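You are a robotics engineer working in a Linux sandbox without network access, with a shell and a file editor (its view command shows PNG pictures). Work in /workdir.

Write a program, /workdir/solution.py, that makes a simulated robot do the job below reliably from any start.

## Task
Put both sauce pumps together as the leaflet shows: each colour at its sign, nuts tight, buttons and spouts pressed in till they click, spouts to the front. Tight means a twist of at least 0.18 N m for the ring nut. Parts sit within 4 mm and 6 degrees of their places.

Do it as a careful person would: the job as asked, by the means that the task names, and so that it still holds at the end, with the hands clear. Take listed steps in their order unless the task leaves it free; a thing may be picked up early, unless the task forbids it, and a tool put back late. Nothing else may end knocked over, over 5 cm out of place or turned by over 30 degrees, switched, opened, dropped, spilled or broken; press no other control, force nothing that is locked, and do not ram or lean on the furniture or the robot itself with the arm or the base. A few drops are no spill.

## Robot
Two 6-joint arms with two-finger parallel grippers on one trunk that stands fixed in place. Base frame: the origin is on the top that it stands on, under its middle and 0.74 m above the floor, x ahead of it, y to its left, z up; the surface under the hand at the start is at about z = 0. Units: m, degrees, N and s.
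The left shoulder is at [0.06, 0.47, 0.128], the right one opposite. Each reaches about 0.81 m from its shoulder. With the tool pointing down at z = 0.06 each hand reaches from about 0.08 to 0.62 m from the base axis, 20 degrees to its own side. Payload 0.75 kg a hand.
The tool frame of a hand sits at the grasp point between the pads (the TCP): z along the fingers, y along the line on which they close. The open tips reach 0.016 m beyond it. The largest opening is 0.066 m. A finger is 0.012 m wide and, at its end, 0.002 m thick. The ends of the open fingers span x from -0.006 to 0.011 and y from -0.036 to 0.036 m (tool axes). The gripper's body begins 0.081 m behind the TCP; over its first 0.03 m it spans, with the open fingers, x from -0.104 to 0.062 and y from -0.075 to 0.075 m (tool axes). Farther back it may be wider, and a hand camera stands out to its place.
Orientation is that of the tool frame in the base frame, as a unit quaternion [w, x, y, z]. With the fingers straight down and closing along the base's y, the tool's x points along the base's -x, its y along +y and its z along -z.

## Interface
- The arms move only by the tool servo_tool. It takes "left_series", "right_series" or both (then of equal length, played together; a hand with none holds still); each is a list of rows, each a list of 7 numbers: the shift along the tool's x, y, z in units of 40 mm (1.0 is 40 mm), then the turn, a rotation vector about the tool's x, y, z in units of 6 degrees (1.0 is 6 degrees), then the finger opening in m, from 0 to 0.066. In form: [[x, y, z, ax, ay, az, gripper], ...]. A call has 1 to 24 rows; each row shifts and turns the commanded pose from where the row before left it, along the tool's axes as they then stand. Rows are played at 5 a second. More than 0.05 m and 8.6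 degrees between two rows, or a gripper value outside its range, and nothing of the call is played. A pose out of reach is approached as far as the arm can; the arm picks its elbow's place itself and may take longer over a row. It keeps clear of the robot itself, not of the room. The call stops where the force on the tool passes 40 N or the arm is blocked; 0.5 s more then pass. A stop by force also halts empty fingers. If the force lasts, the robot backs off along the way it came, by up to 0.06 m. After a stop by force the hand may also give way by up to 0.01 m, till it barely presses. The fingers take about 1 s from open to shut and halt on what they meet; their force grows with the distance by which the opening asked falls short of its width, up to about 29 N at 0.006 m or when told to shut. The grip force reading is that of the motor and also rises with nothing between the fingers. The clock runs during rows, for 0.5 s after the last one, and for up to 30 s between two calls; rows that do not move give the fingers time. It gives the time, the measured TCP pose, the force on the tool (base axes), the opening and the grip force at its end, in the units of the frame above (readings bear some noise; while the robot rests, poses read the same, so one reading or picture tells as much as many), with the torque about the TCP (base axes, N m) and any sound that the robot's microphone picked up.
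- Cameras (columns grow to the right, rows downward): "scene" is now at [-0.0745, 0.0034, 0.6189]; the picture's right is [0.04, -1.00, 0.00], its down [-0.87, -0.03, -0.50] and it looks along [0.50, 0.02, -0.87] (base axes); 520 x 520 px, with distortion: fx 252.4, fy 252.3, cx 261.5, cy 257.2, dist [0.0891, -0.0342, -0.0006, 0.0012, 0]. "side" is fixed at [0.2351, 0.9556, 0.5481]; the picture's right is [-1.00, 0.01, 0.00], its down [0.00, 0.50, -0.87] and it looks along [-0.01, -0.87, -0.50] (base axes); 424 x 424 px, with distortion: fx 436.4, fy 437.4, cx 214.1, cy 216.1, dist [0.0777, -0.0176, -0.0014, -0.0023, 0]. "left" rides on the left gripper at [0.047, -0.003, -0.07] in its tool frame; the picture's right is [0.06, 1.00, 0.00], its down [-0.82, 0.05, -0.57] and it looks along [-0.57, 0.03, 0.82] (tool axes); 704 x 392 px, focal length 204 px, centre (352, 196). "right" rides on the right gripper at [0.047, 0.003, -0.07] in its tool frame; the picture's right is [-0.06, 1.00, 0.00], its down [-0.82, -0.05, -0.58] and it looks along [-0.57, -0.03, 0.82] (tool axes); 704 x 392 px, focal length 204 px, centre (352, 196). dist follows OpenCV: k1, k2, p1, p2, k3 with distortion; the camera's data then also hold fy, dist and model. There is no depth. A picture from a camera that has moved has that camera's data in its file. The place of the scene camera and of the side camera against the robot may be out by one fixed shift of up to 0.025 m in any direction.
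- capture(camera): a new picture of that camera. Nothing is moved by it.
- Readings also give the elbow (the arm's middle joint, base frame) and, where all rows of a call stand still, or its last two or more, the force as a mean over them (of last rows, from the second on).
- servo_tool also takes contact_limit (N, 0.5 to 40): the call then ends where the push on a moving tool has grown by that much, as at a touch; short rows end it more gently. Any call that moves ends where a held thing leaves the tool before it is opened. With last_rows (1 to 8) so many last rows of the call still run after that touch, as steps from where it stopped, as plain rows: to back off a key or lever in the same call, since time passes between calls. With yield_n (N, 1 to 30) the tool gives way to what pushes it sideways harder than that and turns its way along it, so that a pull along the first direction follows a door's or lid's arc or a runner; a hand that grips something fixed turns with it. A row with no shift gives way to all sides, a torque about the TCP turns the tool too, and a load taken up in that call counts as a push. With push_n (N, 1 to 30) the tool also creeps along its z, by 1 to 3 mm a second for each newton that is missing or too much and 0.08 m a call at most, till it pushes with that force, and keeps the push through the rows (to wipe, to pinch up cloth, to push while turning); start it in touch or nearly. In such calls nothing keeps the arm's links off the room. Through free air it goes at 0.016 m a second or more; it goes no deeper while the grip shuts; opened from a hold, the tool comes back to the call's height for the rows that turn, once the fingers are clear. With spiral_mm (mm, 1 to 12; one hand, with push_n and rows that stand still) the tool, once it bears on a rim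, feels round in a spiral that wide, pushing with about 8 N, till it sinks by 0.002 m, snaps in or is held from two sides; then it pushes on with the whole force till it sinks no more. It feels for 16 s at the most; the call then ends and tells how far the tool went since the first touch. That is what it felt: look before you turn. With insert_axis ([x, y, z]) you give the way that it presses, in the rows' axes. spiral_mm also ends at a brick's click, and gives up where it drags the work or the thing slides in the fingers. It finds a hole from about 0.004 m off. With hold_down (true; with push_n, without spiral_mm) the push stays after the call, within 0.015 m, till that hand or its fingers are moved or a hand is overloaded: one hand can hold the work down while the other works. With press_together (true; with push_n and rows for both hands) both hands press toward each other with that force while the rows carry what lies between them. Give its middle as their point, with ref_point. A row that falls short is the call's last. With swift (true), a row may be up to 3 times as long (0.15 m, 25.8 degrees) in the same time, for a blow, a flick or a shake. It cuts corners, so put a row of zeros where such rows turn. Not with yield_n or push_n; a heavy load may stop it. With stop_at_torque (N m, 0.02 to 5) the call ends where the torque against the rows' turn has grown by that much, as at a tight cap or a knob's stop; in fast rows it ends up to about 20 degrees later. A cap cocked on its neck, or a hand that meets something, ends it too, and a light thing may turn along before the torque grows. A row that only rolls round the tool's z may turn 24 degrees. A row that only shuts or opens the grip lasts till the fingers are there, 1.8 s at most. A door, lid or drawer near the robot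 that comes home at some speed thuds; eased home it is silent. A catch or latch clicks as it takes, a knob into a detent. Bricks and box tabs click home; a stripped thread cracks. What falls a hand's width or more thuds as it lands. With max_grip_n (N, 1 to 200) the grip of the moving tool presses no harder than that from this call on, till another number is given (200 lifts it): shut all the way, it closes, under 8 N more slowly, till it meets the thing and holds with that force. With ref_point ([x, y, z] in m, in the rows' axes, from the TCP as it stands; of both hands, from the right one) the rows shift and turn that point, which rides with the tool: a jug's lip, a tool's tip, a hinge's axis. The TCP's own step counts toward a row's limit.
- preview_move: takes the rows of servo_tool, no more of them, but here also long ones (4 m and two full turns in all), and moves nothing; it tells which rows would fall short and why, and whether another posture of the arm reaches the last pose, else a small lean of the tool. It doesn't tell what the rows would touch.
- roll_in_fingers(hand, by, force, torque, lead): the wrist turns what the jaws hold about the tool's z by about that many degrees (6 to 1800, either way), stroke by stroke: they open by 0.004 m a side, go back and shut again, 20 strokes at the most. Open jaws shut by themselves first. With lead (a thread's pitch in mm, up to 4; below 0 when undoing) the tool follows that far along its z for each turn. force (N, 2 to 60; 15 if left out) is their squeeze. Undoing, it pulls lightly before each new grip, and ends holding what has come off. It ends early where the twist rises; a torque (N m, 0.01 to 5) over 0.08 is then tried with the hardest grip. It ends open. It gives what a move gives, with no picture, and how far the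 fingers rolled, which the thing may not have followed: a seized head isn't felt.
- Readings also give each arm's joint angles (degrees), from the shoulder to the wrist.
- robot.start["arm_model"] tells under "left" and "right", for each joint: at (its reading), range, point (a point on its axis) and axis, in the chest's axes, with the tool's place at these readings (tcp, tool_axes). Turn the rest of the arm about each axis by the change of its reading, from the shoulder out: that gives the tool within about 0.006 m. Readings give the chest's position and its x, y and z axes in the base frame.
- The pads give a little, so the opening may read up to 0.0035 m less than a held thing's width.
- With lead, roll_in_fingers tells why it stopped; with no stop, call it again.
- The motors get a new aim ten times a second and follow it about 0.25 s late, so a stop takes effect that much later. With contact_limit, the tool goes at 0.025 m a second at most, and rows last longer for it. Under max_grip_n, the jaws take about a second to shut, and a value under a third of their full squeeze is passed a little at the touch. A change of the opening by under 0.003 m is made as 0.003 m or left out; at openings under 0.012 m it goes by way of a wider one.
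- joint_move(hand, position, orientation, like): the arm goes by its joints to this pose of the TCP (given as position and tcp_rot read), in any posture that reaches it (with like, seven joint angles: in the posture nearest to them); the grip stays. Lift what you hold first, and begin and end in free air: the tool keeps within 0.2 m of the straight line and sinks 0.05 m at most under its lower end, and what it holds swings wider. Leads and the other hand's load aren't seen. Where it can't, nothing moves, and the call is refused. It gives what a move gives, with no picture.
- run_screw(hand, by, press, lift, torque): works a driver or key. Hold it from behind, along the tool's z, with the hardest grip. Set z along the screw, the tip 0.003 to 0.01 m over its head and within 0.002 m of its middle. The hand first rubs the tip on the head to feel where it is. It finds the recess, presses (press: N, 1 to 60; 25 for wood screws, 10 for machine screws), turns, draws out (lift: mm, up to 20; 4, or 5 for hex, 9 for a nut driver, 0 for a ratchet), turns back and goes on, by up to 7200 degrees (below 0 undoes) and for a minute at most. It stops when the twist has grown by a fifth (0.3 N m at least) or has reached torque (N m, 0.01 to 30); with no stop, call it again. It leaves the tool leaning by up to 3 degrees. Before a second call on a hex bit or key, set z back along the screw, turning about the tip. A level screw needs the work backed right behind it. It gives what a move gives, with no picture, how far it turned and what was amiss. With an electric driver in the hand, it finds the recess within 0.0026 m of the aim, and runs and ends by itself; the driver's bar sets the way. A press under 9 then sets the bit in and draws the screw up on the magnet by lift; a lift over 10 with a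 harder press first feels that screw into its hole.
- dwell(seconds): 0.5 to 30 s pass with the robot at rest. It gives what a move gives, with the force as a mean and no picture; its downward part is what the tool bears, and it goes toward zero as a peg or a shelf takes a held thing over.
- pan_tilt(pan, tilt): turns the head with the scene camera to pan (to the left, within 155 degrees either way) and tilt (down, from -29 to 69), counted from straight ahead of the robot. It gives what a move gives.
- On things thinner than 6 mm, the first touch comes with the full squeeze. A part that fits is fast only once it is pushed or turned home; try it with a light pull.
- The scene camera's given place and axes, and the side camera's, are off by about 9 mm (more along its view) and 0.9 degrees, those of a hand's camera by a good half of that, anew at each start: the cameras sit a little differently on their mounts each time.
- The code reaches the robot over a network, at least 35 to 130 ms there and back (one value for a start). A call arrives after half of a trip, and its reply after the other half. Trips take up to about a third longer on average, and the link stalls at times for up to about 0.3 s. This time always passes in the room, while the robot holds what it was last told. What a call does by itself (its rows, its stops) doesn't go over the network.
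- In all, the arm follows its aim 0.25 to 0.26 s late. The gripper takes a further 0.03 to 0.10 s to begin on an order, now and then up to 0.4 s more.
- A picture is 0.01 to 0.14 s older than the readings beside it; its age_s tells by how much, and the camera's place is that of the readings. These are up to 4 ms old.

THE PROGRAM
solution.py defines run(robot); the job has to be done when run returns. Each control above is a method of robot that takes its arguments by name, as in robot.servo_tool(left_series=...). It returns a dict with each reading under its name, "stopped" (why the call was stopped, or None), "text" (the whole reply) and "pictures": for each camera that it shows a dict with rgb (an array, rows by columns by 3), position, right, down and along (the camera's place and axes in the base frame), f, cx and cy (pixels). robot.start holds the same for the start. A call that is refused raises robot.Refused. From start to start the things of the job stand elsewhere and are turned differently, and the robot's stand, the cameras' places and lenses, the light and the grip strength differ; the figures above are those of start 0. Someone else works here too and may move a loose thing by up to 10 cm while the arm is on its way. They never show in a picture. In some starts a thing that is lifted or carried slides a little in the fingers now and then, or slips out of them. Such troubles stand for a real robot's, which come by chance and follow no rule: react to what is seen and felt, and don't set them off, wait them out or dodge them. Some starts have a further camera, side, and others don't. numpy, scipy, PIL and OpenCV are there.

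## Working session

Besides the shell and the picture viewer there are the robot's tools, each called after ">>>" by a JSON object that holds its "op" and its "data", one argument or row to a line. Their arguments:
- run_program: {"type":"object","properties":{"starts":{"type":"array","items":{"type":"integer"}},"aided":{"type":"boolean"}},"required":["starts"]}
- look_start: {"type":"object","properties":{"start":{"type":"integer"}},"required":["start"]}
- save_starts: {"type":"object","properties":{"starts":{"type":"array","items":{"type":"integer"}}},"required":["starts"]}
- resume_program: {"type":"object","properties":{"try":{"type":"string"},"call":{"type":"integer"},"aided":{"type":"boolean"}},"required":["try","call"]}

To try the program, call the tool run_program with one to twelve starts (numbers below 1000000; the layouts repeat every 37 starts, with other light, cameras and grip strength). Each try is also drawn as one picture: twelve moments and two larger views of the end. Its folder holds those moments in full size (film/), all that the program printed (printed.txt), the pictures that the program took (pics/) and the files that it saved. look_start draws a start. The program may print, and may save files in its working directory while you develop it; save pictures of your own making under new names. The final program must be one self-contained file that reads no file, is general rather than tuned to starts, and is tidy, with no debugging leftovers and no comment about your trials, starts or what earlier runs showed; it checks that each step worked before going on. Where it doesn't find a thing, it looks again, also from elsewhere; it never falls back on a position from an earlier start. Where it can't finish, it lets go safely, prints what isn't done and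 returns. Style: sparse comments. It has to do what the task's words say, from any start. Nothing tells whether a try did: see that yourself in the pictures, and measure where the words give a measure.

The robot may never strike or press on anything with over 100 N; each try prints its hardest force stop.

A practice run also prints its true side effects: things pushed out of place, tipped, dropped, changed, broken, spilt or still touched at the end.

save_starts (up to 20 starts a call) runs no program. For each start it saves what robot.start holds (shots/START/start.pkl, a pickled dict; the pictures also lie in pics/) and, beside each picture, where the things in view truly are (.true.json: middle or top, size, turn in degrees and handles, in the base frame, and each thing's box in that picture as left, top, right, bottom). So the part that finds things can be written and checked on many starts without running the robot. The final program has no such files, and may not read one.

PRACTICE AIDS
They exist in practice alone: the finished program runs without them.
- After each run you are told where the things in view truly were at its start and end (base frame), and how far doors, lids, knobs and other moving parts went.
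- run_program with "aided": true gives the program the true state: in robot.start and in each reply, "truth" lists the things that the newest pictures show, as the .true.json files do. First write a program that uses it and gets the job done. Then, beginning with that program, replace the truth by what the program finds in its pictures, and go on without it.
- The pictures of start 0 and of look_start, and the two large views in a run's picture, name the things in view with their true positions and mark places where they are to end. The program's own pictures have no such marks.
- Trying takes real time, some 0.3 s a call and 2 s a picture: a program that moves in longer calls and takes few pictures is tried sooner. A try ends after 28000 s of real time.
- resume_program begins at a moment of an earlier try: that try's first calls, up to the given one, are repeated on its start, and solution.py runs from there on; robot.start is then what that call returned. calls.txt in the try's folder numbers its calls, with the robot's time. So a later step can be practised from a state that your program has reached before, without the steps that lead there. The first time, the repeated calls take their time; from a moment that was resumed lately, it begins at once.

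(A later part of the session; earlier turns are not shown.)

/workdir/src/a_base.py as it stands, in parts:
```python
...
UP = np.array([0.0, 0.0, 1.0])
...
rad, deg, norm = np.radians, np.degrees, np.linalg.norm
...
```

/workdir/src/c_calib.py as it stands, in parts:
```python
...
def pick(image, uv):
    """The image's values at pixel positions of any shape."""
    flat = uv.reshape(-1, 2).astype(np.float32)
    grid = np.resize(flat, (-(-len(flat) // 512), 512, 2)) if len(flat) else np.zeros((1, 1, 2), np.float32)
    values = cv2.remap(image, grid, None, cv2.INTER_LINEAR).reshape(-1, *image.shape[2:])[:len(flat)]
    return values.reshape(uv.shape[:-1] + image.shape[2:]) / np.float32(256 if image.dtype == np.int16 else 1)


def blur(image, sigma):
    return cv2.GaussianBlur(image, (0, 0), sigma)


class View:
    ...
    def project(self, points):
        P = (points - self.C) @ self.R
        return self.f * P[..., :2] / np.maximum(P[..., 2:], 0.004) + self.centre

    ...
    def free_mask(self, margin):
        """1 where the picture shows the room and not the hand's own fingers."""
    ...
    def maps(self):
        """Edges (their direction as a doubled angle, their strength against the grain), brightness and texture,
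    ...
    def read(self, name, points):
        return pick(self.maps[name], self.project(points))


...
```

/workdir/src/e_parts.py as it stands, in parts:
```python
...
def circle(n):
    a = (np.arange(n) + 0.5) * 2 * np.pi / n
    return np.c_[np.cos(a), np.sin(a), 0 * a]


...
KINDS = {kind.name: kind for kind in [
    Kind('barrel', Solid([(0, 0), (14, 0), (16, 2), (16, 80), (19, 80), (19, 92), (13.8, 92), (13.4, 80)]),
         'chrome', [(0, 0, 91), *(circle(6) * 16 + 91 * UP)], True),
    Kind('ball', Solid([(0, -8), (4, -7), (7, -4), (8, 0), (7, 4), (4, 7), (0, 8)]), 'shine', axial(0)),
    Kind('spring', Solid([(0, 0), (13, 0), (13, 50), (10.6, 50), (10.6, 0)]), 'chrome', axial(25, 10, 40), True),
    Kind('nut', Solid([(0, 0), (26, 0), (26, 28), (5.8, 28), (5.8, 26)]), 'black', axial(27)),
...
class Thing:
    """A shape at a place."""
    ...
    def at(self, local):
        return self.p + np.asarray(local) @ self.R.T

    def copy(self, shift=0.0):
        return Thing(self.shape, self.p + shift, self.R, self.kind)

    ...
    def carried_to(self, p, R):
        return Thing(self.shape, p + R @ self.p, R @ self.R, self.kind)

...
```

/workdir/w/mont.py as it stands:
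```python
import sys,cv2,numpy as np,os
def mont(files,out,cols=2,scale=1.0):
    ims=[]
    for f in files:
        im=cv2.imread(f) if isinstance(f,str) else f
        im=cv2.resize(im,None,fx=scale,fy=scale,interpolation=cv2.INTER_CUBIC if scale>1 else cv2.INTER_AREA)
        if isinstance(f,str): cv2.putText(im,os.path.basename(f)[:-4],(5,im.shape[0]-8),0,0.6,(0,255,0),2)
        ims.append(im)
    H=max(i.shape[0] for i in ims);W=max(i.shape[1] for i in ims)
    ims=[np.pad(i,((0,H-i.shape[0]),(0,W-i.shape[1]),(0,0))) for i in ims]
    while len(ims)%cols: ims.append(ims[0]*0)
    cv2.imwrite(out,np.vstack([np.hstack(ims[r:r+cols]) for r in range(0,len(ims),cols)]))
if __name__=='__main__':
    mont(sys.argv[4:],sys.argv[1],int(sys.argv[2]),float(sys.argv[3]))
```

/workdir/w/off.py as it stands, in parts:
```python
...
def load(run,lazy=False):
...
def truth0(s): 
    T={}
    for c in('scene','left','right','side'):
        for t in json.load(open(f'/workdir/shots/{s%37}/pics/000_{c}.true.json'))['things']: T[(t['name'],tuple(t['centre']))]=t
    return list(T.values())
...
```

View /workdir/start0/pics/000_scene.png

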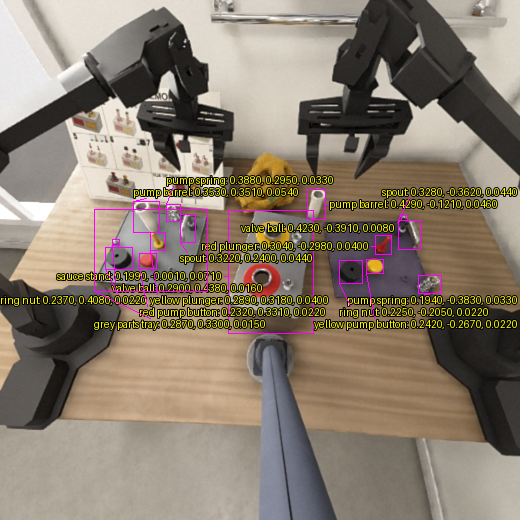

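```bash
cd /workdir; cat w/t_plan2.py; cat w/sh.sh w/sv.py w/t18.py w/t19.py w/t5.py; sed -n 1,400p runs/027_start1/dbg.txt | cut -c1-170 | head -120
```

```text
exec(open('/workdir/w/t_plan.py').read().split("if __name__")[0])
def dbg(*a): L.append(' '.join(map(str,a)))
class RB: start=None
Arm.q=property(lambda s:REST)
for s in (map(int,sys.argv[1].split(',')) if ',' in sys.argv[1] else range(*map(int,sys.argv[1].split(':')))):
    job=Job(RB);job.room=rm=fake_room(s);o=[];t0=time.time()
    for sort in [s for s in STEPS if s!="twist"]:
      for n in range(6):
        L=[]
        if all(sort in p for p in job.pumps.values()): break
        try: thing,p,R,arm,seat=job.plan(sort)
        except Exception as e: o.append(f'{sort} FAIL {e!r} {L}');[job.pumps[c].setdefault(sort,Thing(KINDS['red plunger'].shape,job.seat('plunger',c).home,np.eye(3),KINDS['red plunger'])) for c in job.pumps];break
        h=thing.seen_from(p,R);rm.loose.remove(thing);c,R2=puts(arm,h,seat,job.blocks(arm));t=Thing(thing.shape,seat.home,R2@h.R if sort!='ball' else np.eye(3),thing.kind)
        cost=float(L[-1].split()[3])
        o.append('%s%s%s%s(%d>%d)%.0f'%('' if seat.colour else '*',sort[:3],'' if upright(thing) or sort=='ball' else '_',arm.name[0].upper(),between(R[:,2],-UP)*np.sign(-R[2,0]),between(R2[:,2],-UP)*np.sign(-R2[2,0]),cost))
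        if seat.colour: job.pumps[seat.colour][sort]=t;rm.fitted.append(t)
        else: rm.loose.append(t)
    print(s,' '.join(o),'%.0fs'%(time.time()-t0),flush=True)
#!/bin/bash
# sh.sh run first last [cols] -> w/a.png
cd /workdir; python3 - "$@" <<'X'
import sys,glob,cv2;sys.path.insert(0,'w');from mont import mont
a=sys.argv[1:];F=[]
for spec in a:
    r,rng=spec.split(':');d=sorted(glob.glob('runs/*'+r))[-1];fs=sorted(glob.glob(d+'/**/show*.jpg',recursive=True))
    for p in rng.split(','):
        i,j=(p.split('-')*2)[:2];F+=fs[int(i):int(j)+1]
mont([cv2.imread(f) for f in F],'w/a.png',min(4,len(F)),1)
X
# sv.py run:call[,call..] ... -> show pictures made at these calls (by label), w/a.png
exec(open('/workdir/w/off.py').read())
F=[]
for spec in sys.argv[1:]:
    r,c=spec.split(':');D,V=load(r,lazy=True);b=D.get('base',0)
    for n in map(int,c.split(',')):
        v=max((v for v in V if v.call+b<=n),key=lambda v:v.call);im=cv2.imread(v.file)[::-1,::-1].copy();cv2.putText(im,f'{r} {v.call+b}',(3,14),0,.5,(255,255,0),2);F.append(im)
mont(F,'/workdir/w/a.png',min(2,len(F)),1)
exec(open('w/off.py').read())
job=restore(sys.argv[1]);rm=job.room
for t in rm.loose: print(t.kind.name,t.p)
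for b in rm.fixed[1:5]: print(b.middle,b.half,deg(turn_of(b.R)))
for t in rm.loose:
    if t.kind.sort==sys.argv[2]:
        for arm in job.arms:
            bl=job.blocks(arm,t);w=takes(arm,t,bl);print(t.p,arm.name,[round(x[0],1) for x in w],'gap',[round(float(b.distance(t.p)),3) for b in bl if b.distance(t.p)<0.03])
exec(open('w/off.py').read())
run,name=sys.argv[1:3];pt=np.array(eval(sys.argv[3]))
job=restore(run,74);rm=job.room;D,V=load(run);V=V[:34]
for v in V: v.place(job.arms[v.side<0].errors)
T=truth0(int(run.split('start')[1]));ts=[t for t in T if t['name']=='sauce stand'][0];pt=pt+rm.stand.p-np.r_[ts['centre'][:2],.1257]
W=watching(V,pt,[rm.stand]);print([round(float(norm(v.C-pt)),2) for v in W],[b.middle for b in rm.fixed[1:3]])
mont([crop(v,pt,None,3,280,280) for v in W],'w/a.png',5,1)
rm.loose=[t for t in rm.loose if t.kind.name!=name]
d=rm.look_for(KINDS[name],V,TABLE)
for t in [t for t in rm.loose if t.kind.name==name]+d[:8]: print(t.p,'%.2f'%t.score,t.rank,upright(t))
exec(open('w/off.py').read())
run=sys.argv[1];D,V=load(run,lazy=True);b=D.get('base',0);ims=[];calls=list(map(int,sys.argv[2].split(',')));g=None
for v in V:
    if v.call+b not in calls: continue
    v.rgb=cv2.imread(v.file)[:,:,::-1].copy();v.free=v.free_mask(2)
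    if g is None: h=v.held or [w.held for w in V if w.call>v.call and w.held][0];K=KINDS[h[0]];g=Thing(K.shape,h[1],h[2],K)
    t=g.carried_to(*v.hand);c=v.hand[0]+v.hand[1]@[0,0,.012]
    ims.append(crop(v,c,t.edges(v,[])[0],s=int(sys.argv[3]) if len(sys.argv)>3 else 3,w=400,h=400));cv2.putText(ims[-1],str(v.call+b),(3,14),0,.5,(255,255,0),2)
    print(v.call+b,(v.C-v.hand[0])@v.hand[1]*1000,deg(turn_of(v.hand[1].T@v.R)))
mont(ims,'w/a.png',4,1)
[74] SURVEY {} but66 but74 plu59 plu51 nut59 nut45 bar59 bar59 spo52 spo49 spr42 spr47 bal84 bal80
[74] STATE 74
[74] STEP barrel red 0.9 [0.9, 0.5, 0.9, 0.6]
[74] take right barrel tilt 15 [ 0.35 -0.17  0.01] 
[77]   relocate [-0.35 -0.16  0.21] score 0.59
[81]   miss [ 0.03 -0.79  0.44] width 36.5 ERR -1,-1,1 t0/0
[84]   in hand [ 0.07 -0.07 -0.03] [ 0.13  0.08 -0.03] score 0.49 width 36.5 ERR -3,-1,1 t0/1
[86]   in hand [ 0.14 -0.06 -0.04] [0.17 0.04 0.01] score 0.36 width 36.5 ERR -1,-1,0 t1/2
[86]   stand moved [-0.6  -0.44 -0.49] -0.2 score 0.59
[88]   hone [-0.3  -0.25  0.54] lean 0.1
[89]   in hand [ 0.08 -0.06 -0.02] [ 0.09 -0.04 -0.02] score 0.37 width 36.5 ERR -1,-0,1 t0/1
[91]   in hand [ 0.31 -0.27 -0.08] [ 0.26  0.11 -0.13] score 0.38 width 36.5 ERR -1,-1,1 t1/2
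[91]   sunk [-0.55 -0.1  -8.61] [ -7.  -10.7  -8.8]
[92]   down [-0.45 -0.26 -3.26] [ 8.2 14.5  4.7]
[98]   stand moved [-1.72 -0.7  -0.93] -0.2 score 0.67
[98]   seated barrel [0.45 0.46 0.45 0.43 0.4  0.36 0.33]
[98]    T pump barrel [327.   5. 107.] tilt 0 dyaw 107 stand [269.  26.  71.] 174.0
[98] STATE 98
[98] STEP barrel yellow 0.5 [0.5]
[98] take left barrel tilt 0 [0.31 0.27 0.01] 
[103]   relocate [-0.54 -0.05  0.18] score 0.58
[106]   miss [ 0.19 -0.34 -0.89] width 36.1 ERR 5,2,1 t0/0
[109]   in hand [-0.13  0.04 -0.01] [ 0.01 -0.1  -0.  ] score 0.48 width 36.1 ERR 6,1,2 t0/0
[111]   in hand [ 0.08 -0.06 -0.  ] [0.04 0.06 0.02] score 0.49 width 36.1 ERR 4,4,3 t2/3
[111]   stand moved [ 1.87  1.42 -0.12] -0.2 score 0.59
[117]   hone [0.5  0.51 0.7 ] lean 0.2
[118]   in hand [ 0.07  0.06 -0.01] [-0.05  0.04 -0.  ] score 0.49 width 36.1 ERR 0,1,2 t0/0
[120]   in hand [ 1.39 -0.47  0.01] [ 0.24  0.92 -0.07] score 0.47 width 36.1 ERR 1,2,2 t2/3
[120]   sunk [-1.    0.65 -8.84] [-2.  8. -6.]
[121]   down [-0.88  1.89 -3.43] [ 2.  -8.   3.3]
[127]   stand moved [1.61 1.65 0.34] -0.0 score 0.66
[127]   seated barrel [0.43 0.46 0.46 0.45 0.43 0.41 0.37]
[127]    T pump barrel [208.  17. 107.] tilt 0 dyaw -78 stand [269.  26.  71.] 174.0
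[127] STATE 127
[127] STEP ball red 4.4 [4.4, 4.3, 1.9, 1.7]
[127] take left ball tilt 8 [0.33 0.18 0.01] 
[129]   relocate [0.67 1.59 0.01] score 0.45
[134]   miss [-0.14 -0.52  0.21] width 14.4 ERR 1,2,0 t0/13
[138]   stand moved [1.52 1.41 0.38] -0.1 score 0.62
[142]   hone [ 0.05 -0.48  1.56] lean 0.3
[143]   EXTRA {'heard': 'thud'}
[148]   stand moved [ 1.39  1.85 -0.01] -0.2 score 0.61
[148]   seated ball [0. 0. 0. 0. 0. 0. 0.]
[148]    T valve ball [327.   5.  73.] tilt 87 dyaw 96 stand [269.  26.  71.] 174.0
[148] STATE 148
[148] STEP ball yellow 1.7 [1.7]
[148] take right ball tilt 8 [ 0.23 -0.35  0.02] 
[152]   relocate [-0.5   0.23  0.01] score 0.49
[156]   miss [-0.51 -0.49  0.34] width 14.4 ERR -5,-2,1 t0/39
[159]   stand moved [-1.01  0.28 -0.47] -0.3 score 0.57
[164]   hone [ 0.75 -0.26  2.45] lean 8.3
[165]   EXTRA {'heard': 'thud'}
[170]   stand moved [ 0.22 -0.37 -0.75] -0.1 score 0.61
[170]   seated ball [0. 0. 0. 0. 0. 0. 0.]
[170]    T valve ball [208.  17.  73.] tilt 124 dyaw -71 stand [269.  26.  71.] 174.0
[170] STATE 170
[170] STEP spring red 0.7 [0.8, 0.6, 0.7, 0.5]
[170] take right spring tilt 9 [ 0.37 -0.23  0.01] 
[172]   relocate [-1.19 -0.07  0.  ] score 0.62
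[176]   miss [0.84 0.37 1.12] width 24.7 ERR -2,-2,3 t1/1
[179]   in hand [-0.11  0.2   0.02] [-0.  0.  0.] score 0.68 width 24.7 ERR -3,-1,3 t0/1
[181]   in hand [ 0.02  0.14 -0.  ] [ 0. -0. -0.] score 0.44 width 24.7 ERR -2,0,1 t1/1
[181]   stand moved [-0.81 -0.13 -0.53] -0.1 score 0.53
[185]   hone [ 0.42  0.43 -1.56] lean 0.3
[186]   in hand [-0.03  0.26  0.  ] [-0. -0. -0.] score 0.31 width 24.7 ERR -2,-1,2 t0/1
[187]   sunk [-0.77 -0.88 -5.97] [-10.1 -18.8  -9.9]
[188]   down [ 0.15  0.02 -3.63] [ 9.  14.6  5. ]
[194]   stand moved [ 0.09 -1.03 -0.76] -0.2 score 0.62
[194]   seated spring [0. 0. 0. 0. 0. 0. 0.]
[194]    T pump spring [327.   5.  96.] tilt 0 dyaw 118 stand [269.  26.  71.] 174.0
[194] STATE 194
[194] STEP spring yellow 0.6 [0.6]
[194] take left spring tilt 0 [ 0.16  0.2  -0.  ] 
[197]   relocate [-0.44  0.19  0.02] score 0.50
[202]   miss [-0.14  0.54 -1.39] width 24.8 ERR 3,4,1 t0/0
[205]   in hand [-0.03  0.07 -0.  ] [ 0. -0. -0.] score 0.65 width 24.8 ERR 3,3,1 t0/0
[207]   in hand [-0.27 -0.39  0.01] [ 0. -0. -0.] score 0.45 width 24.8 ERR 3,3,2 t2/2
[207]   stand moved [ 1.64  1.51 -0.04] -0.1 score 0.58
[209]   hone [ 0.05 -0.22 -0.45] lean 0.1
[210]   in hand [-0.31 -0.36 -0.  ] [ 0.  0. -0.] score 0.35 width 24.8 ERR 1,1,0 t0/0
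[211]   sunk [-0.46  0.43 -7.27] [-0.4  0.1 -1.1]
[212]   down [-0.51  1.07 -2.32] [ 0.8 -3.9 -0.4]
[218]   stand moved [1.24 1.89 0.25] -0.0 score 0.54
[218]   seated spring [0. 0. 0. 0. 0. 0. 0.]
[218]    T pump spring [207.  17.  96.] tilt 0 dyaw -98 stand [269.  26.  71.] 174.0
[218] STATE 218
[218] STEP plunger red 0.4 [0.4, 0.1]
[218] take right red plunger tilt 8 [ 0.32 -0.26  0.01] 
[221]   relocate [-0.22 -0.04 -0.03] score 0.53
[225]   miss [0.15 0.91 0.79] width 8.7 ERR -4,-3,1 t0/0
[228]   in hand [-0.2   0.11  0.02] [ 0.02 -0.38 -0.01] score 0.44 width 8.7 ERR -4,-2,0 t1/0
[230]   in hand [-0.13  0.03  0.01] [ 0.01 -0.24 -0.  ] score 0.30 width 8.7 ERR -3,-2,-0 t1/1
[230]   stand moved [-0.75 -0.38 -0.57] -0.1 score 0.54
[231]   hone [ 0.49  0.26 -0.57] lean 0.2
[232]   in hand [-0.08  0.09  0.01] [-0.01 -0.19 -0.01] score 0.36 width 8.7 ERR -0,0,-0 t0/2
[235]   in hand [-0.33 -0.04  0.04] [ 0.07 -0.57 -0.04] score 0.36 width 8.7 ERR -1,0,1 t2/3
[235]   sunk [ -0.47  -0.45 -13.63] [11.5 19.6  8.5]
[236]   down [-0.1  -0.72 -3.97] [-2.9 -3.7 -5.2]
[239]   stand moved [-0.96 -0.27 -0.52] -0.1 score 0.56
[239]   seated red plunger [0.34 0.33 0.3  0.25 0.21 0.2  0.2 ]
[239]    T red plunger [326.   4. 153.] tilt 0 dyaw 113 stand [269.  26.  71.] 174.0
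[239] STATE 239
[239] STEP plunger yellow 0.1 [0.1]
[239] take left yellow plunger tilt 0 [0.36 0.33 0.01] 
[243]   relocate [-0.21 -0.36  0.05] score 0.53
[247]   miss [-0.4   0.05  0.32] width 8.8 ERR 5,1,0 t0/1
[250]   in hand [-0.16  0.32  0.  ] [-0.02 -0.53  0.01] score 0.44 width 8.8 ERR 5,1,1 t0/0
[252]   in hand [ 0.34 -0.01 -0.01] [-0.01 -0.05  0.02] score 0.31 width 8.8 ERR 3,3,2 t2/2
[252]   stand moved [ 1.66  1.57 -0.07] -0.1 score 0.62
[255]   hone [0.38 0.01 0.08] lean 0.1
[256]   in hand [0.22 0.26 0.  ] [-0.02  0.17  0.01] score 0.37 width 8.8 ERR 1,1,2 t0/0
[258]   in hand [0.6  0.28 0.01] [-0.11  0.32  0.05] score 0.41 width 8.8 ERR 1,1,2 t1/2
[258]   sunk [-0.33  0.8  -5.73] [-5.1 14.3 -6.4]
[259]   down [ 0.12 -0.02 -2.58] [ 3.3 -7.3  1. ]
[262]   stand moved [1.64 1.65 0.15] -0.1 score 0.65
[262]   seated yellow plunger [0.37 0.4  0.41 0.42 0.43 0.42 0.39]
[262]    T yellow plunger [208.  17. 153.] tilt 0 dyaw 98 stand [269.  26.  71.] 174.0
[262] STATE 262
[262] STEP nut red 1.0 [1.0, 0.9, 1.0, 0.9]
[262] take left nut tilt 8 [0.24 0.38 0.01] 
```

```bash
cd /workdir; export OMP_NUM_THREADS=1; grep -n "spring" -A14 runs/027_start3/dbg.txt | cut -c1-150 | sed -n 2,34p; python3 - <<'X'
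exec(open('w/off.py').read())
for r in ('027_start3','027_start0'):
    D,V=load(r,lazy=True);print([v.call for v in V if v.held and v.held[0]=='spring'])
X
```

```text
57:[157] take right spring tilt 9 [ 0.36 -0.3   0.01] 
58-[159]   relocate [ 0.18 -0.02  0.02] score 0.77
59-[163]   miss [ 0.11 -0.23 -1.09] width 24.2 ERR 1,-2,1 t2/1
60-[166]   in hand [ 0.05  0.14 -0.01] [-0. -0. -0.] score 0.64 width 24.2 ERR 1,-1,1 t1/1
61-[168]   in hand [-0.   -0.02 -0.  ] [0. 0. 0.] score 0.42 width 24.2 ERR 1,-0,-1 t2/1
62-[168]   stand moved [ 0.07  0.98 -0.64] 0.1 score 0.58
63-[169]   hone [ 0.05 -0.28 -1.16] lean 0.2
64-[170]   in hand [-0.02  0.11  0.  ] [ 0. -0.  0.] score 0.33 width 24.2 ERR 0,0,-1 t0/1
65-[171]   sunk [-0.6  -0.79 -5.79] [ -9.5 -16.6  -8.6]
66-[172]   down [-0.35 -0.47 -4.29] [ 0.7 -0.1 -3.8]
67-[178]   stand moved [-0.72  1.16 -0.62] -0.1 score 0.61
68:[178]   seated spring [0. 0. 0. 0. 0. 0. 0.]
69:[178]    T pump spring [324.   7.  96.] tilt 0 dyaw -64 stand [268.  34.  71.] 169.0
70-[178] STATE 178
71:[178] STEP spring yellow 0.5 [0.5]
72:[178] take left spring tilt 1 [0.44 0.32 0.  ] 
73-[181]   relocate [ 0.57 -0.56  0.02] score 0.50
74-[184]   miss [ 0.32  0.29 -0.1 ] width 24.4 ERR 3,-1,-7 t0/0
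75-[187]   in hand [ 0.12 -0.13 -0.  ] [ 0.  0. -0.] score 0.40 width 24.4 ERR 2,-2,-7 t0/0
76-[189]   in hand MOVED [ 0.54  0.08 14.05] [ 0. -0. -0.] score 0.33 width 24.4 ERR 1,-3,-20 t2/2
77-[189]   stand moved [0.56 0.62 0.08] -0.0 score 0.58
78-[191]   in hand MOVED [-0.01 -0.16 -0.  ] [-0. -0.  0.] score 0.35 width 24.4 ERR -1,-3,-8 t2/2
79-[191]   stand moved [ 0.48  0.34 -0.09] -0.0 score 0.58
80-[193]   in hand [-0.04 -0.07  0.  ] [-0.  0. -0.] score 0.28 width 24.4 ERR -1,-3,-7 t2/2
81-[193]   stand moved [0.15 0.62 0.03] -0.0 score 0.58
82-[194]   hone [0.27 0.   0.61] lean 0.2
83-[195]   in hand MOVED [1.24 0.04 5.95] [0. 0. 0.] score 0.35 width 24.4 ERR -0,-1,-12 t0/1
84-[196]   hone [ 0.32 -0.06  0.69] lean 1.2
85-[197]   in hand MOVED [ 0.96  0.12 -5.29] [-0.  0. -0.] score 0.41 width 24.4 ERR -0,-1,-1 t1/1
86-[200]   hone [0.54 0.05 1.97] lean 0.2
--
91:[209]   seated spring [0. 0. 0. 0. 0. 0. 0.]
92:[209]    T pump spring [205.  30.  96.] tilt 0 dyaw -64 stand [268.  34.  71.] 169.0
[166, 168, 170, 187, 189, 191, 193, 195, 197, 201]
[168, 170, 172, 174, 192, 194, 200]
```

```bash
cd /workdir; export OMP_NUM_THREADS=1; python3 w/t5.py 027_start3 187,189,195,197 3 >/dev/null; cp w/a.png w/b.png; python3 w/t5.py 027_start0 168,170,172,174 3 > /dev/null; python3 w/mont.py w/c.png 1 1 w/b.png w/a.png
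```

```text
(no output)
```

View /workdir/w/c.png

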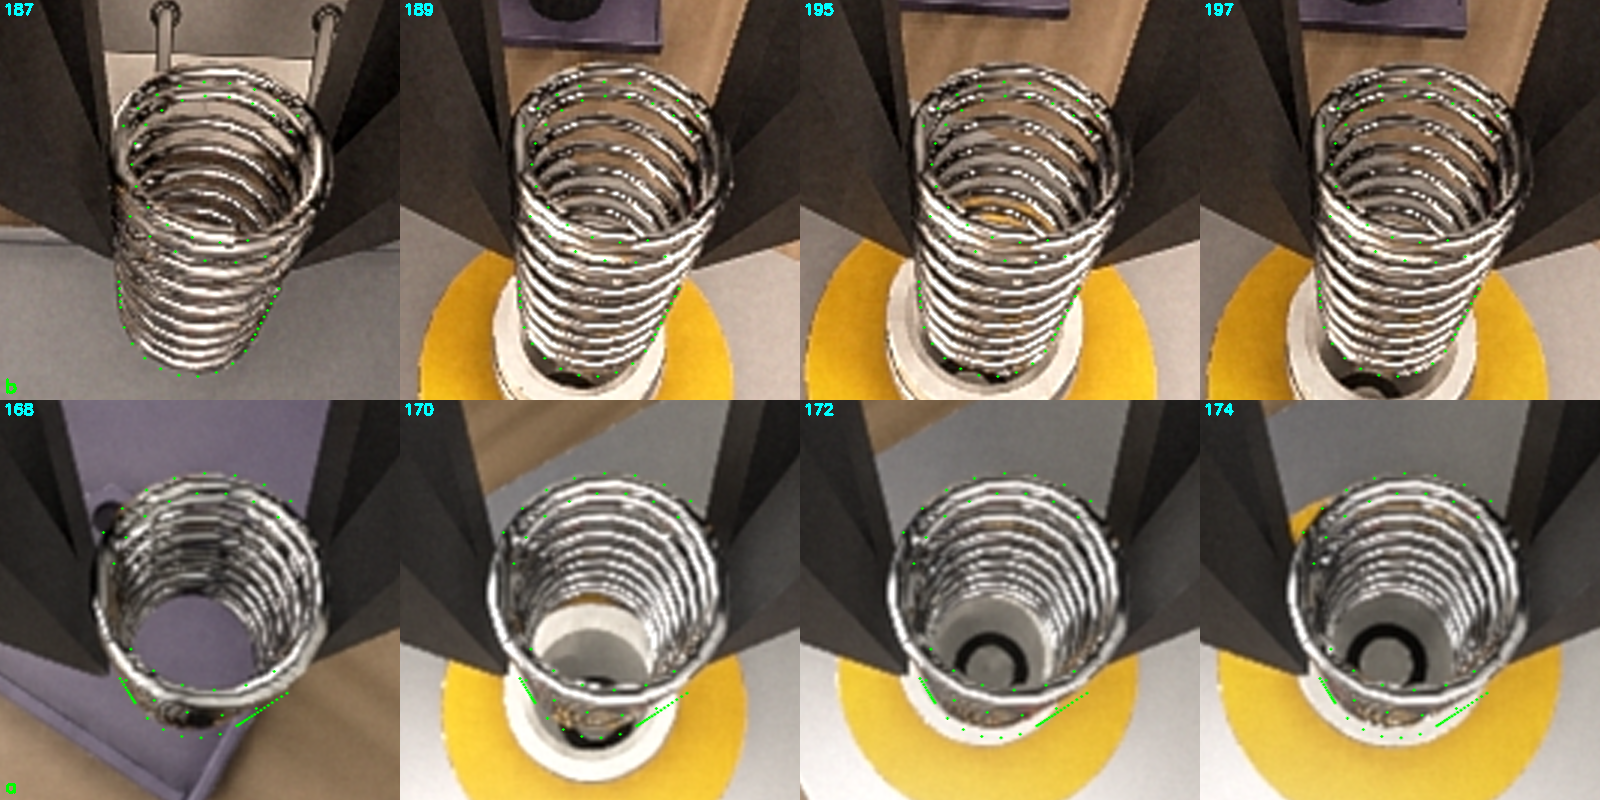

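```bash
cd /workdir; export OMP_NUM_THREADS=1; cat > w/t20.py <<'X'
exec(open('w/off.py').read())
K=KINDS['spring']
def ripple(v):
    w=v.maps['white'].astype(np.float32)/256;d=w-blur(w,2.5);return d/np.sqrt(blur(d*d,3)+.1)
for run in sys.argv[1:]:
    D,V=load(run,lazy=True);b=D.get('base',0)
    for i,v in enumerate(V):
        if not(v.held and v.held[0]=='spring'): continue
        first=not(V[i-1].held)
        for w in (v,V[i-1]):
            if not hasattr(w,'rgb'): w.rgb=cv2.imread(w.file)[:,:,::-1].copy();w.free=w.free_mask(2)
        if first: ref=V[i-1];g=Thing(K.shape,v.held[1],v.held[2],K);print(run,'ref',ref.call+b)
        L=np.vstack([circle(48)*.0118+z*UP for z in np.arange(.025,.053,.0007)])
        a=pick(ripple(ref),ref.project(g.carried_to(*ref.hand).at(L)))
        t=g.carried_to(*v.hand);sh=np.arange(-8,22,1)/1000;rp=ripple(v);best=[]
        for dx in (-.001,-.0005,0,.0005,.001):
            c=pick(rp,v.project(t.at(L)+dx*v.hand[1][:,0]-sh[:,None,None]*UP));best.append((c@a)/norm(a)/norm(c,axis=1))
        s=np.max(best,0);print(v.call+b,' '.join('%2d'%(x*100) for x in s),'| peak',int(round(sh[s.argmax()]*1000)))
X
python3 w/t20.py 027_start0 027_start3 027_start1 027_start6 027_start10 024_start0
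```

```text
027_start0 ref 166
168 38 42 41 39 36 40 60 77 91 79 57 42 40 45 49 51 50 46 44 45 44 42 38 33 28 26 27 30 31 30 | peak 0
170 32 36 36 31 25 22 27 37 39 43 34 25 22 21 22 21 24 22 17 12 10 10 11 10  8  4  2  1  2  4 | peak 1
172 39 42 40 34 27 22 30 41 46 45 38 31 27 25 25 27 29 27 24 19 16 15 17 20 22 23 23 22 21 20 | peak 0
174 35 35 34 30 24 21 28 38 43 41 32 25 22 23 26 30 30 27 21 18 19 21 23 23 21 16 12  9  9 12 | peak 0
027_start0 ref 190
192 33 35 35 32 22 52 74 79 78 71 61 36 36 35 34 33 30 26 24 26 26 26 27 26 16 17 19 20 20 18 | peak -1
194 12 15 17 19 22 23 22 34 37 36 33 29 27 22 22 22 22 21 19 17 19 20 20 18 13 15 16 17 15 12 | peak 0
200 17 16 19 22 25 26 23 37 41 42 39 35 30 23 34 35 33 29 23 16 27 30 30 28 23 16 19 26 25 20 | peak 1
027_start3 ref 164
166 22 30 30 29 25 23 68 84 92 85 68 31 32 34 36 35 32 19 21 22 24 24 22 19 15 14 14 14 14 12 | peak 0
168 13 17 16 14 13 26 45 52 55 50 40 18 22 24 25 25 23 16 20 21 23 23 22 12 10 12 13 14 12  2 | peak 0
170 20 21 19 18 14 34 55 61 62 57 46 18 27 28 30 30 28 18 19 22 23 24 24 22 11 12 14 15 16 15 | peak 0
027_start3 ref 185
187 26 29 26 19 13 39 59 73 77 70 54 35 35 37 42 43 36 25 20 37 42 39 29 24 14 25 27 31 30 22 | peak 0
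189 11 16 19 21 18 22 27 31 38 38 32 20 21 25 28 28 27 28 18 10 13 13 19 20 20  8 10 11 16 18 | peak 1
191 11 12 14 16 18 27 29 31 37 37 31 23 22 27 29 28 27 29 18 10 14 13 19 20 17  8 14 15 19 22 | peak 0
193 10 16 20 22 20 22 27 34 40 40 35 18 19 24 27 28 28 29 16 10 14 15 20 22 18  6 11 12 17 21 | peak 1
195 12 17 20 19 17 21 26 29 37 38 31 24 24 25 26 31 30 30 30 25 11 14 18 20 24 22 23  9 14 19 | peak 1
197 11 14 18 19 18 19 24 29 37 38 33 20 21 26 28 29 32 30 26 12 11 16 16 21 22 20  6 10 14 19 | peak 1
201 13 17 20 18 18 23 28 31 37 38 31 24 25 26 26 31 30 28 28 22 10 11 17 17 22 22 21 10 13 18 | peak 1
027_start1 ref 177
179 24 27 29 30 30 27 72 87 93 85 70 29 39 38 35 32 28 16 21 21 20 20 19 18 13 11 11 11 14 16 | peak 0
181 20 24 26 28 26 34 56 64 67 61 48 32 35 35 32 27 20 27 28 27 26 23 18 20 21 20 19 17 15 16 | peak 0
186 26 30 32 31 28 36 61 68 69 61 48 29 31 28 24 21 18 17 21 20 19 17 16 16 16 16 16 15 19 21 | peak 0
027_start1 ref 203
205 35 43 48 48 44 51 75 87 92 88 76 55 49 55 55 51 47 44 47 52 52 55 55 51 44 45 47 52 52 47 | peak 0
207 19 25 28 29 29 26 35 43 46 45 41 35 21 21 24 25 24 21 20 21 21 22 25 18 13 16 18 17 20 13 | peak 0
210 13 21 26 29 29 24 29 37 40 39 34 35 26 19 19 20 22 22 21 13 14 18 18 15 19 13  5  8  7 11 | peak 0
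027_start10 ref 171
173 36 40 41 41 39 58 81 90 94 90 82 61 53 56 56 55 55 53 43 43 47 48 47 45 46 38 36 36 37 38 | peak 0
175 24 23 22 24 24 24 24 43 50 55 56 53 41 40 45 47 47 45 34 35 38 40 39 41 26 28 31 35 36 30 | peak 2
178 27 19 21 24 27 28 29 41 47 51 50 49 46 38 39 38 39 38 35 35 37 36 37 37 34 28 23 23 28 29 | peak 1
027_start10 ref 194
196 12 17 22 25 25 52 75 86 90 87 78 60 33 37 38 35 32 29 25 31 34 35 33 27 11 15 19 19 17 19 | peak 0
198 12 14 14 26 32 36 38 36 34 33 34 35 33 30 25 27 28 28 25 22 17 14 16 16 14 12  9 16 18 19 | peak -2
200 13 15 18 28 33 39 41 41 39 36 34 35 33 29 24 25 29 28 24 18 14  9 15 13 11  8  4  0  7 14 | peak -2
024_start0 ref 173
175 29 37 41 41 39 43 61 80 90 78 54 44 46 49 49 48 43 38 38 40 38 38 35 32 29 28 28 28 26 23 | peak 0
177 24 26 25 25 27 31 36 42 45 35 23 17 19 23 28 31 28 21 18 21 26 30 35 36 32 26 23 22 22 25 | peak 0
179 27 29 29 28 27 33 40 47 49 42 30 20 16 18 23 27 28 25 19 15 13 15 18 21 21 20 16 10  5  2 | peak 0
181 16 21 24 25 26 31 37 44 47 38 25 15 15 20 27 30 26 21 17 17 23 30 36 36 31 28 24 23 24 27 | peak 0
184 32 36 38 36 33 30 30 38 41 37 25 17 17 22 28 31 29 23 18 17 20 24 26 25 21 16 13 12 14 17 | peak 0
188 28 33 34 31 24 21 26 36 41 36 24 16 16 21 27 29 27 21 15 13 18 24 25 24 21 18 14 13 14 17 | peak 0
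191 29 35 36 34 29 26 27 34 41 38 26 15 14 20 26 27 25 20 14 14 20 25 27 26 23 20 18 18 18 19 | peak 0
195 32 36 38 36 30 24 24 32 41 42 31 19 14 17 23 27 27 22 16 13 18 24 26 25 22 19 18 18 20 21 | peak 1
197 33 37 37 34 28 24 28 39 44 37 25 16 17 22 28 29 26 21 17 17 22 26 26 25 23 20 19 21 22 23 | peak 0
200 30 33 31 27 25 28 36 42 39 28 18 17 22 28 29 27 23 20 18 20 24 26 26 24 21 18 18 20 21 21 | peak -1
204 24 33 37 35 32 33 42 47 42 34 24 25 32 38 34 33 27 22 22 24 20 11  3  0  1  0 -3 -1 -3 -3 | peak -1
206 31 35 37 34 28 22 26 35 39 33 22 14 15 21 27 28 25 18 14 14 19 25 29 29 26 22 19 17 19 21 | peak 0
209 19 29 35 34 32 31 35 45 45 35 25 23 28 33 36 31 29 23 20 22 24 20 11  2  0  0  0 -4 -3 -5 | peak 0
212 27 31 30 27 24 25 30 39 45 41 32 25 22 22 24 26 27 26 21 16 14 16 18 19 18 16 14 12 13 15 | peak 0
214 28 30 30 27 22 18 22 31 40 33 27 19 18 18 20 22 24 19 11  7  7  4  2  0  1  4  7  6  6  4 | peak 0
216 23 26 25 23 22 25 31 39 43 40 31 23 21 21 23 24 25 23 19 14 13 15 17 19 18 17 14 13 13 15 | peak 0
219 30 32 29 26 23 22 28 40 42 37 28 23 25 28 27 26 23 19 18 24 28 27 19  9  2  3  6  9  6  1 | peak 0
222 30 34 35 32 28 26 27 36 41 41 31 20 21 25 28 28 24 20 17 19 24 29 30 28 25 23 23 25 27 29 | peak 0
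225  5 14 23 25 20 15 15 26 38 40 34 24 20 25 28 28 29 25 20 22 26 23 12 -1 -2 -6 -3 -4 -2  0 | peak 1
227 31 34 33 31 27 23 29 40 44 40 31 24 22 24 26 27 25 20 16 16 20 25 28 27 24 21 20 20 24 28 | peak 0
232 25 33 32 26 24 23 28 34 40 31 22 22 27 27 28 25 17 11 13 18 14  4  0  0 -7 -6 -2  2  0 -4 | peak 0
235 36 36 33 30 29 33 39 46 48 41 33 31 32 27 22 17 13 11 13 12  9  5  5  6  5  5  4  3  2  1 | peak 0
237 26 25 26 26 25 30 33 35 27 17 12  5  5  7  7  5  2  2  5  8  5  0 -2 -2  0  1  1  1  3  6 | peak -1
239 37 34 31 27 28 33 41 49 48 37 30 30 30 25 20 16 13 14 17 15 10  8 10 11 11 12 12 12 11 10 | peak -1
024_start0 ref 252
254 24 29 32 29 20 33 53 73 85 81 62 24 19 29 37 38 32 19  8 20 29 32 29 22 13 22 27 27 26 24 | peak 0
256 19 24 28 27 22 18 32 43 49 48 39 14 20 26 31 33 20 14 19 23 26 28 18 17 19 20 21 21 16 23 | peak 0
259 24 25 24 21 17 27 35 41 45 41 24 26 30 31 31 29 19 22 23 22 22 20 17 12 20 18 16 15 14  8 | peak 0
263 21 25 26 25 18 23 32 43 50 48 38 22 26 31 34 33 27 15 21 25 28 28 25 14 13 16 18 19 19 15 | peak 0
270 19 21 21 20 15 27 33 39 44 43 34 19 32 34 34 32 28 22 10 22 25 25 23 19 14  9 17 19 16 14 | peak 0
273 20 22 23 23 19 15 30 40 48 50 43 18 24 29 32 33 21 18 22 25 27 27 14 20 20 18 17 17 12 16 | peak 1
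280 23 24 23 20 17 29 40 49 52 47 18 25 30 34 34 31 13 17 21 24 27 26 12 11 12 14 18 19 10  1 | peak 0
024_start0 ref 295
297 31 34 34 32 27 18 55 74 73 66 54 41 21 31 29 25 22 19 16 17 20 20 18 16 12  8 16 16 15 11 | peak -1
299 11 14 16 17 17 19 18 16 15 14 13 15  8  6  5  7 11 14  7  1  2  2  9  9  7  3  4  6 12 10 | peak -3
302 11 12 13 13 15 23 22 20 18 17 16 17 18 14 15 17 18 17 17  8  9 10 12 14 14  8  8  9 12 14 | peak -3
```

```bash
cd /workdir; export OMP_NUM_THREADS=1; cat w/t_plan.py | head -40; grep -h "T spout" runs/027_start*/dbg.txt; python3 - <<'X'
exec(open('w/off.py').read())
for t in truth0(6): print(t)
X
```

```text
exec(open('/workdir/w/t_find.py').read().split("def test")[0])
def fake_room(s):
    T=truth0(s);rm=Room.__new__(Room);ts=[t for t in T if t['name']=='sauce stand'][0]
    rm.stand=Thing(Stand(),np.r_[ts['centre'][:2],.1257],rz(rad(ts['yaw'])));rm.floor=0;rm.trays=[];rm.fitted=[];rm.loose=[]
    rm.fixed=[Block([0,0,-1.002],[2,2,1]),Block([0,-2.6,0],[2,2,2]),post(0,0,.06,.04),post(-.02,0,.045,.7),*(post(*shoulder(side)[:2], *size) for side in (1, -1) for size in ((0.115, 0.04), (0.075, 0.16)))]
    for t in T:
        for k,n in NM.items():
            if n==t['name']:
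                K=KINDS[k];R=np.eye(3)
                if k=='spout': R=rz(rad(t['yaw']-90));p=np.array(t['centre'])-R@[.035,0,.0365]
                else:
                    if t['tilt']>45 and k!='ball': R=rz(rad(t['yaw']))@ry(rad(t['tilt']))
                    p=np.array(t['centre'])-R@[0,0,(K.shape.height+K.shape.bottom)/2]
                rm.loose.append(Thing(K.shape,p,R,K))
    rm.holders=[post(*t.p[:2], 0.012, 0.03) for t in rm.loose if t.kind.name == 'spout'];return rm
if __name__=='__main__':
  arms=[Arm(None,n) for n in SIDE]
  for s in map(int,sys.argv[1].split(',')):
    rm=fake_room(s)
    for t in rm.loose:
        t0=time.time();o=[]
        for a in arms:
            W=takes(a,t,rm.blocks(t));o.append(' '.join('%d:%.1f'%(w[1],w[0]) for w in sorted(W,key=lambda w:w[0])[:5]))
        print(s,t.kind.name,t.p,o,'%.1fs'%(time.time()-t0))
[487]    T spout [244. -87. 162.] tilt 0 dyaw -1 stand [199.  -1.  71.] -10.0
[523]    T spout [127. -66. 162.] tilt 0 dyaw 1 stand [199.  -1.  71.] -10.0
[480]    T spout [217. 109. 162.] tilt 0 dyaw 0 stand [269.  26.  71.] 174.0
[512]    T spout [335.  96. 162.] tilt 0 dyaw 2 stand [269.  26.  71.] 174.0
{'name': 'sauce stand', 'centre': [0.239, -0.059, 0.071], 'size': [0.254, 0.144, 0.141], 'yaw': 22.0, 'tilt': 0, 'foot_top_z': [0.0, 0.141], 'box': [150, 130, 259, 218]}
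{'name': 'pump barrel', 'centre': [0.385, 0.399, 0.046], 'size': [0.038, 0.038, 0.092], 'yaw': 75.0, 'tilt': 0, 'foot_top_z': [0.0, 0.092], 'box': [185, 286, 207, 336]}
{'name': 'valve ball', 'centre': [0.472, 0.301, 0.008], 'size': [0.016, 0.016, 0.016], 'yaw': -175.0, 'tilt': 0, 'foot_top_z': [0.0, 0.016], 'box': [137, 295, 145, 303]}
{'name': 'pump spring', 'centre': [0.367, 0.332, 0.033], 'size': [0.026, 0.026, 0.05], 'yaw': -148.0, 'tilt': 0, 'foot_top_z': [0.008, 0.058], 'box': [190, 276, 204, 287]}
{'name': 'red plunger', 'centre': [0.355, -0.279, 0.04], 'size': [0.026, 0.026, 0.064], 'yaw': -156.0, 'tilt': 0, 'foot_top_z': [0.008, 0.072], 'box': [146, 141, 152, 161]}
{'name': 'pump barrel', 'centre': [0.47, -0.176, 0.046], 'size': [0.038, 0.038, 0.092], 'yaw': -99.0, 'tilt': 0, 'foot_top_z': [0.0, 0.092], 'box': [105, 151, 123, 186]}
{'name': 'valve ball', 'centre': [0.367, -0.438, 0.008], 'size': [0.016, 0.016, 0.016], 'yaw': -101.0, 'tilt': 0, 'foot_top_z': [0.0, 0.016]}
{'name': 'pump spring', 'centre': [0.366, -0.214, 0.033], 'size': [0.026, 0.026, 0.05], 'yaw': 158.0, 'tilt': 0, 'foot_top_z': [0.008, 0.058], 'box': [145, 154, 152, 172]}
{'name': 'yellow plunger', 'centre': [0.382, 0.234, 0.04], 'size': [0.026, 0.026, 0.064], 'yaw': -29.0, 'tilt': 0, 'foot_top_z': [0.008, 0.072], 'box': [172, 243, 185, 271]}
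{'name': 'ring nut', 'centre': [0.299, 0.348, 0.022], 'size': [0.052, 0.052, 0.028], 'yaw': -40.0, 'tilt': 0, 'foot_top_z': [0.008, 0.036], 'box': [220, 277, 247, 307]}
{'name': 'red pump button', 'centre': [0.297, 0.223, 0.022], 'size': [0.038, 0.038, 0.028], 'yaw': -144.0, 'tilt': 0, 'foot_top_z': [0.008, 0.036], 'box': [207, 243, 225, 260]}
{'name': 'spout', 'centre': [0.379, 0.172, 0.044], 'size': [0.018, 0.088, 0.073], 'yaw': -90.0, 'tilt': 2, 'foot_top_z': [0.006, 0.081], 'box': [154, 223, 192, 248]}
{'name': 'ring nut', 'centre': [0.285, -0.235, 0.022], 'size': [0.052, 0.052, 0.028], 'yaw': -90.0, 'tilt': 0, 'foot_top_z': [0.008, 0.036]}
{'name': 'yellow pump button', 'centre': [0.285, -0.312, 0.022], 'size': [0.038, 0.038, 0.028], 'yaw': -90.0, 'tilt': 0, 'foot_top_z': [0.008, 0.036], 'box': [165, 142, 176, 150]}
{'name': 'spout', 'centre': [0.38, -0.398, 0.044], 'size': [0.018, 0.088, 0.073], 'yaw': -90.0, 'tilt': 1, 'foot_top_z': [0.007, 0.081], 'box': [123, 123, 149, 142]}
{'name': 'grey parts tray', 'centre': [0.34, 0.26, 0.015], 'size': [0.24, 0.24, 0.03], 'yaw': -90.0, 'tilt': 0, 'foot_top_z': [0.0, 0.03], 'box': [135, 229, 277, 330]}
```

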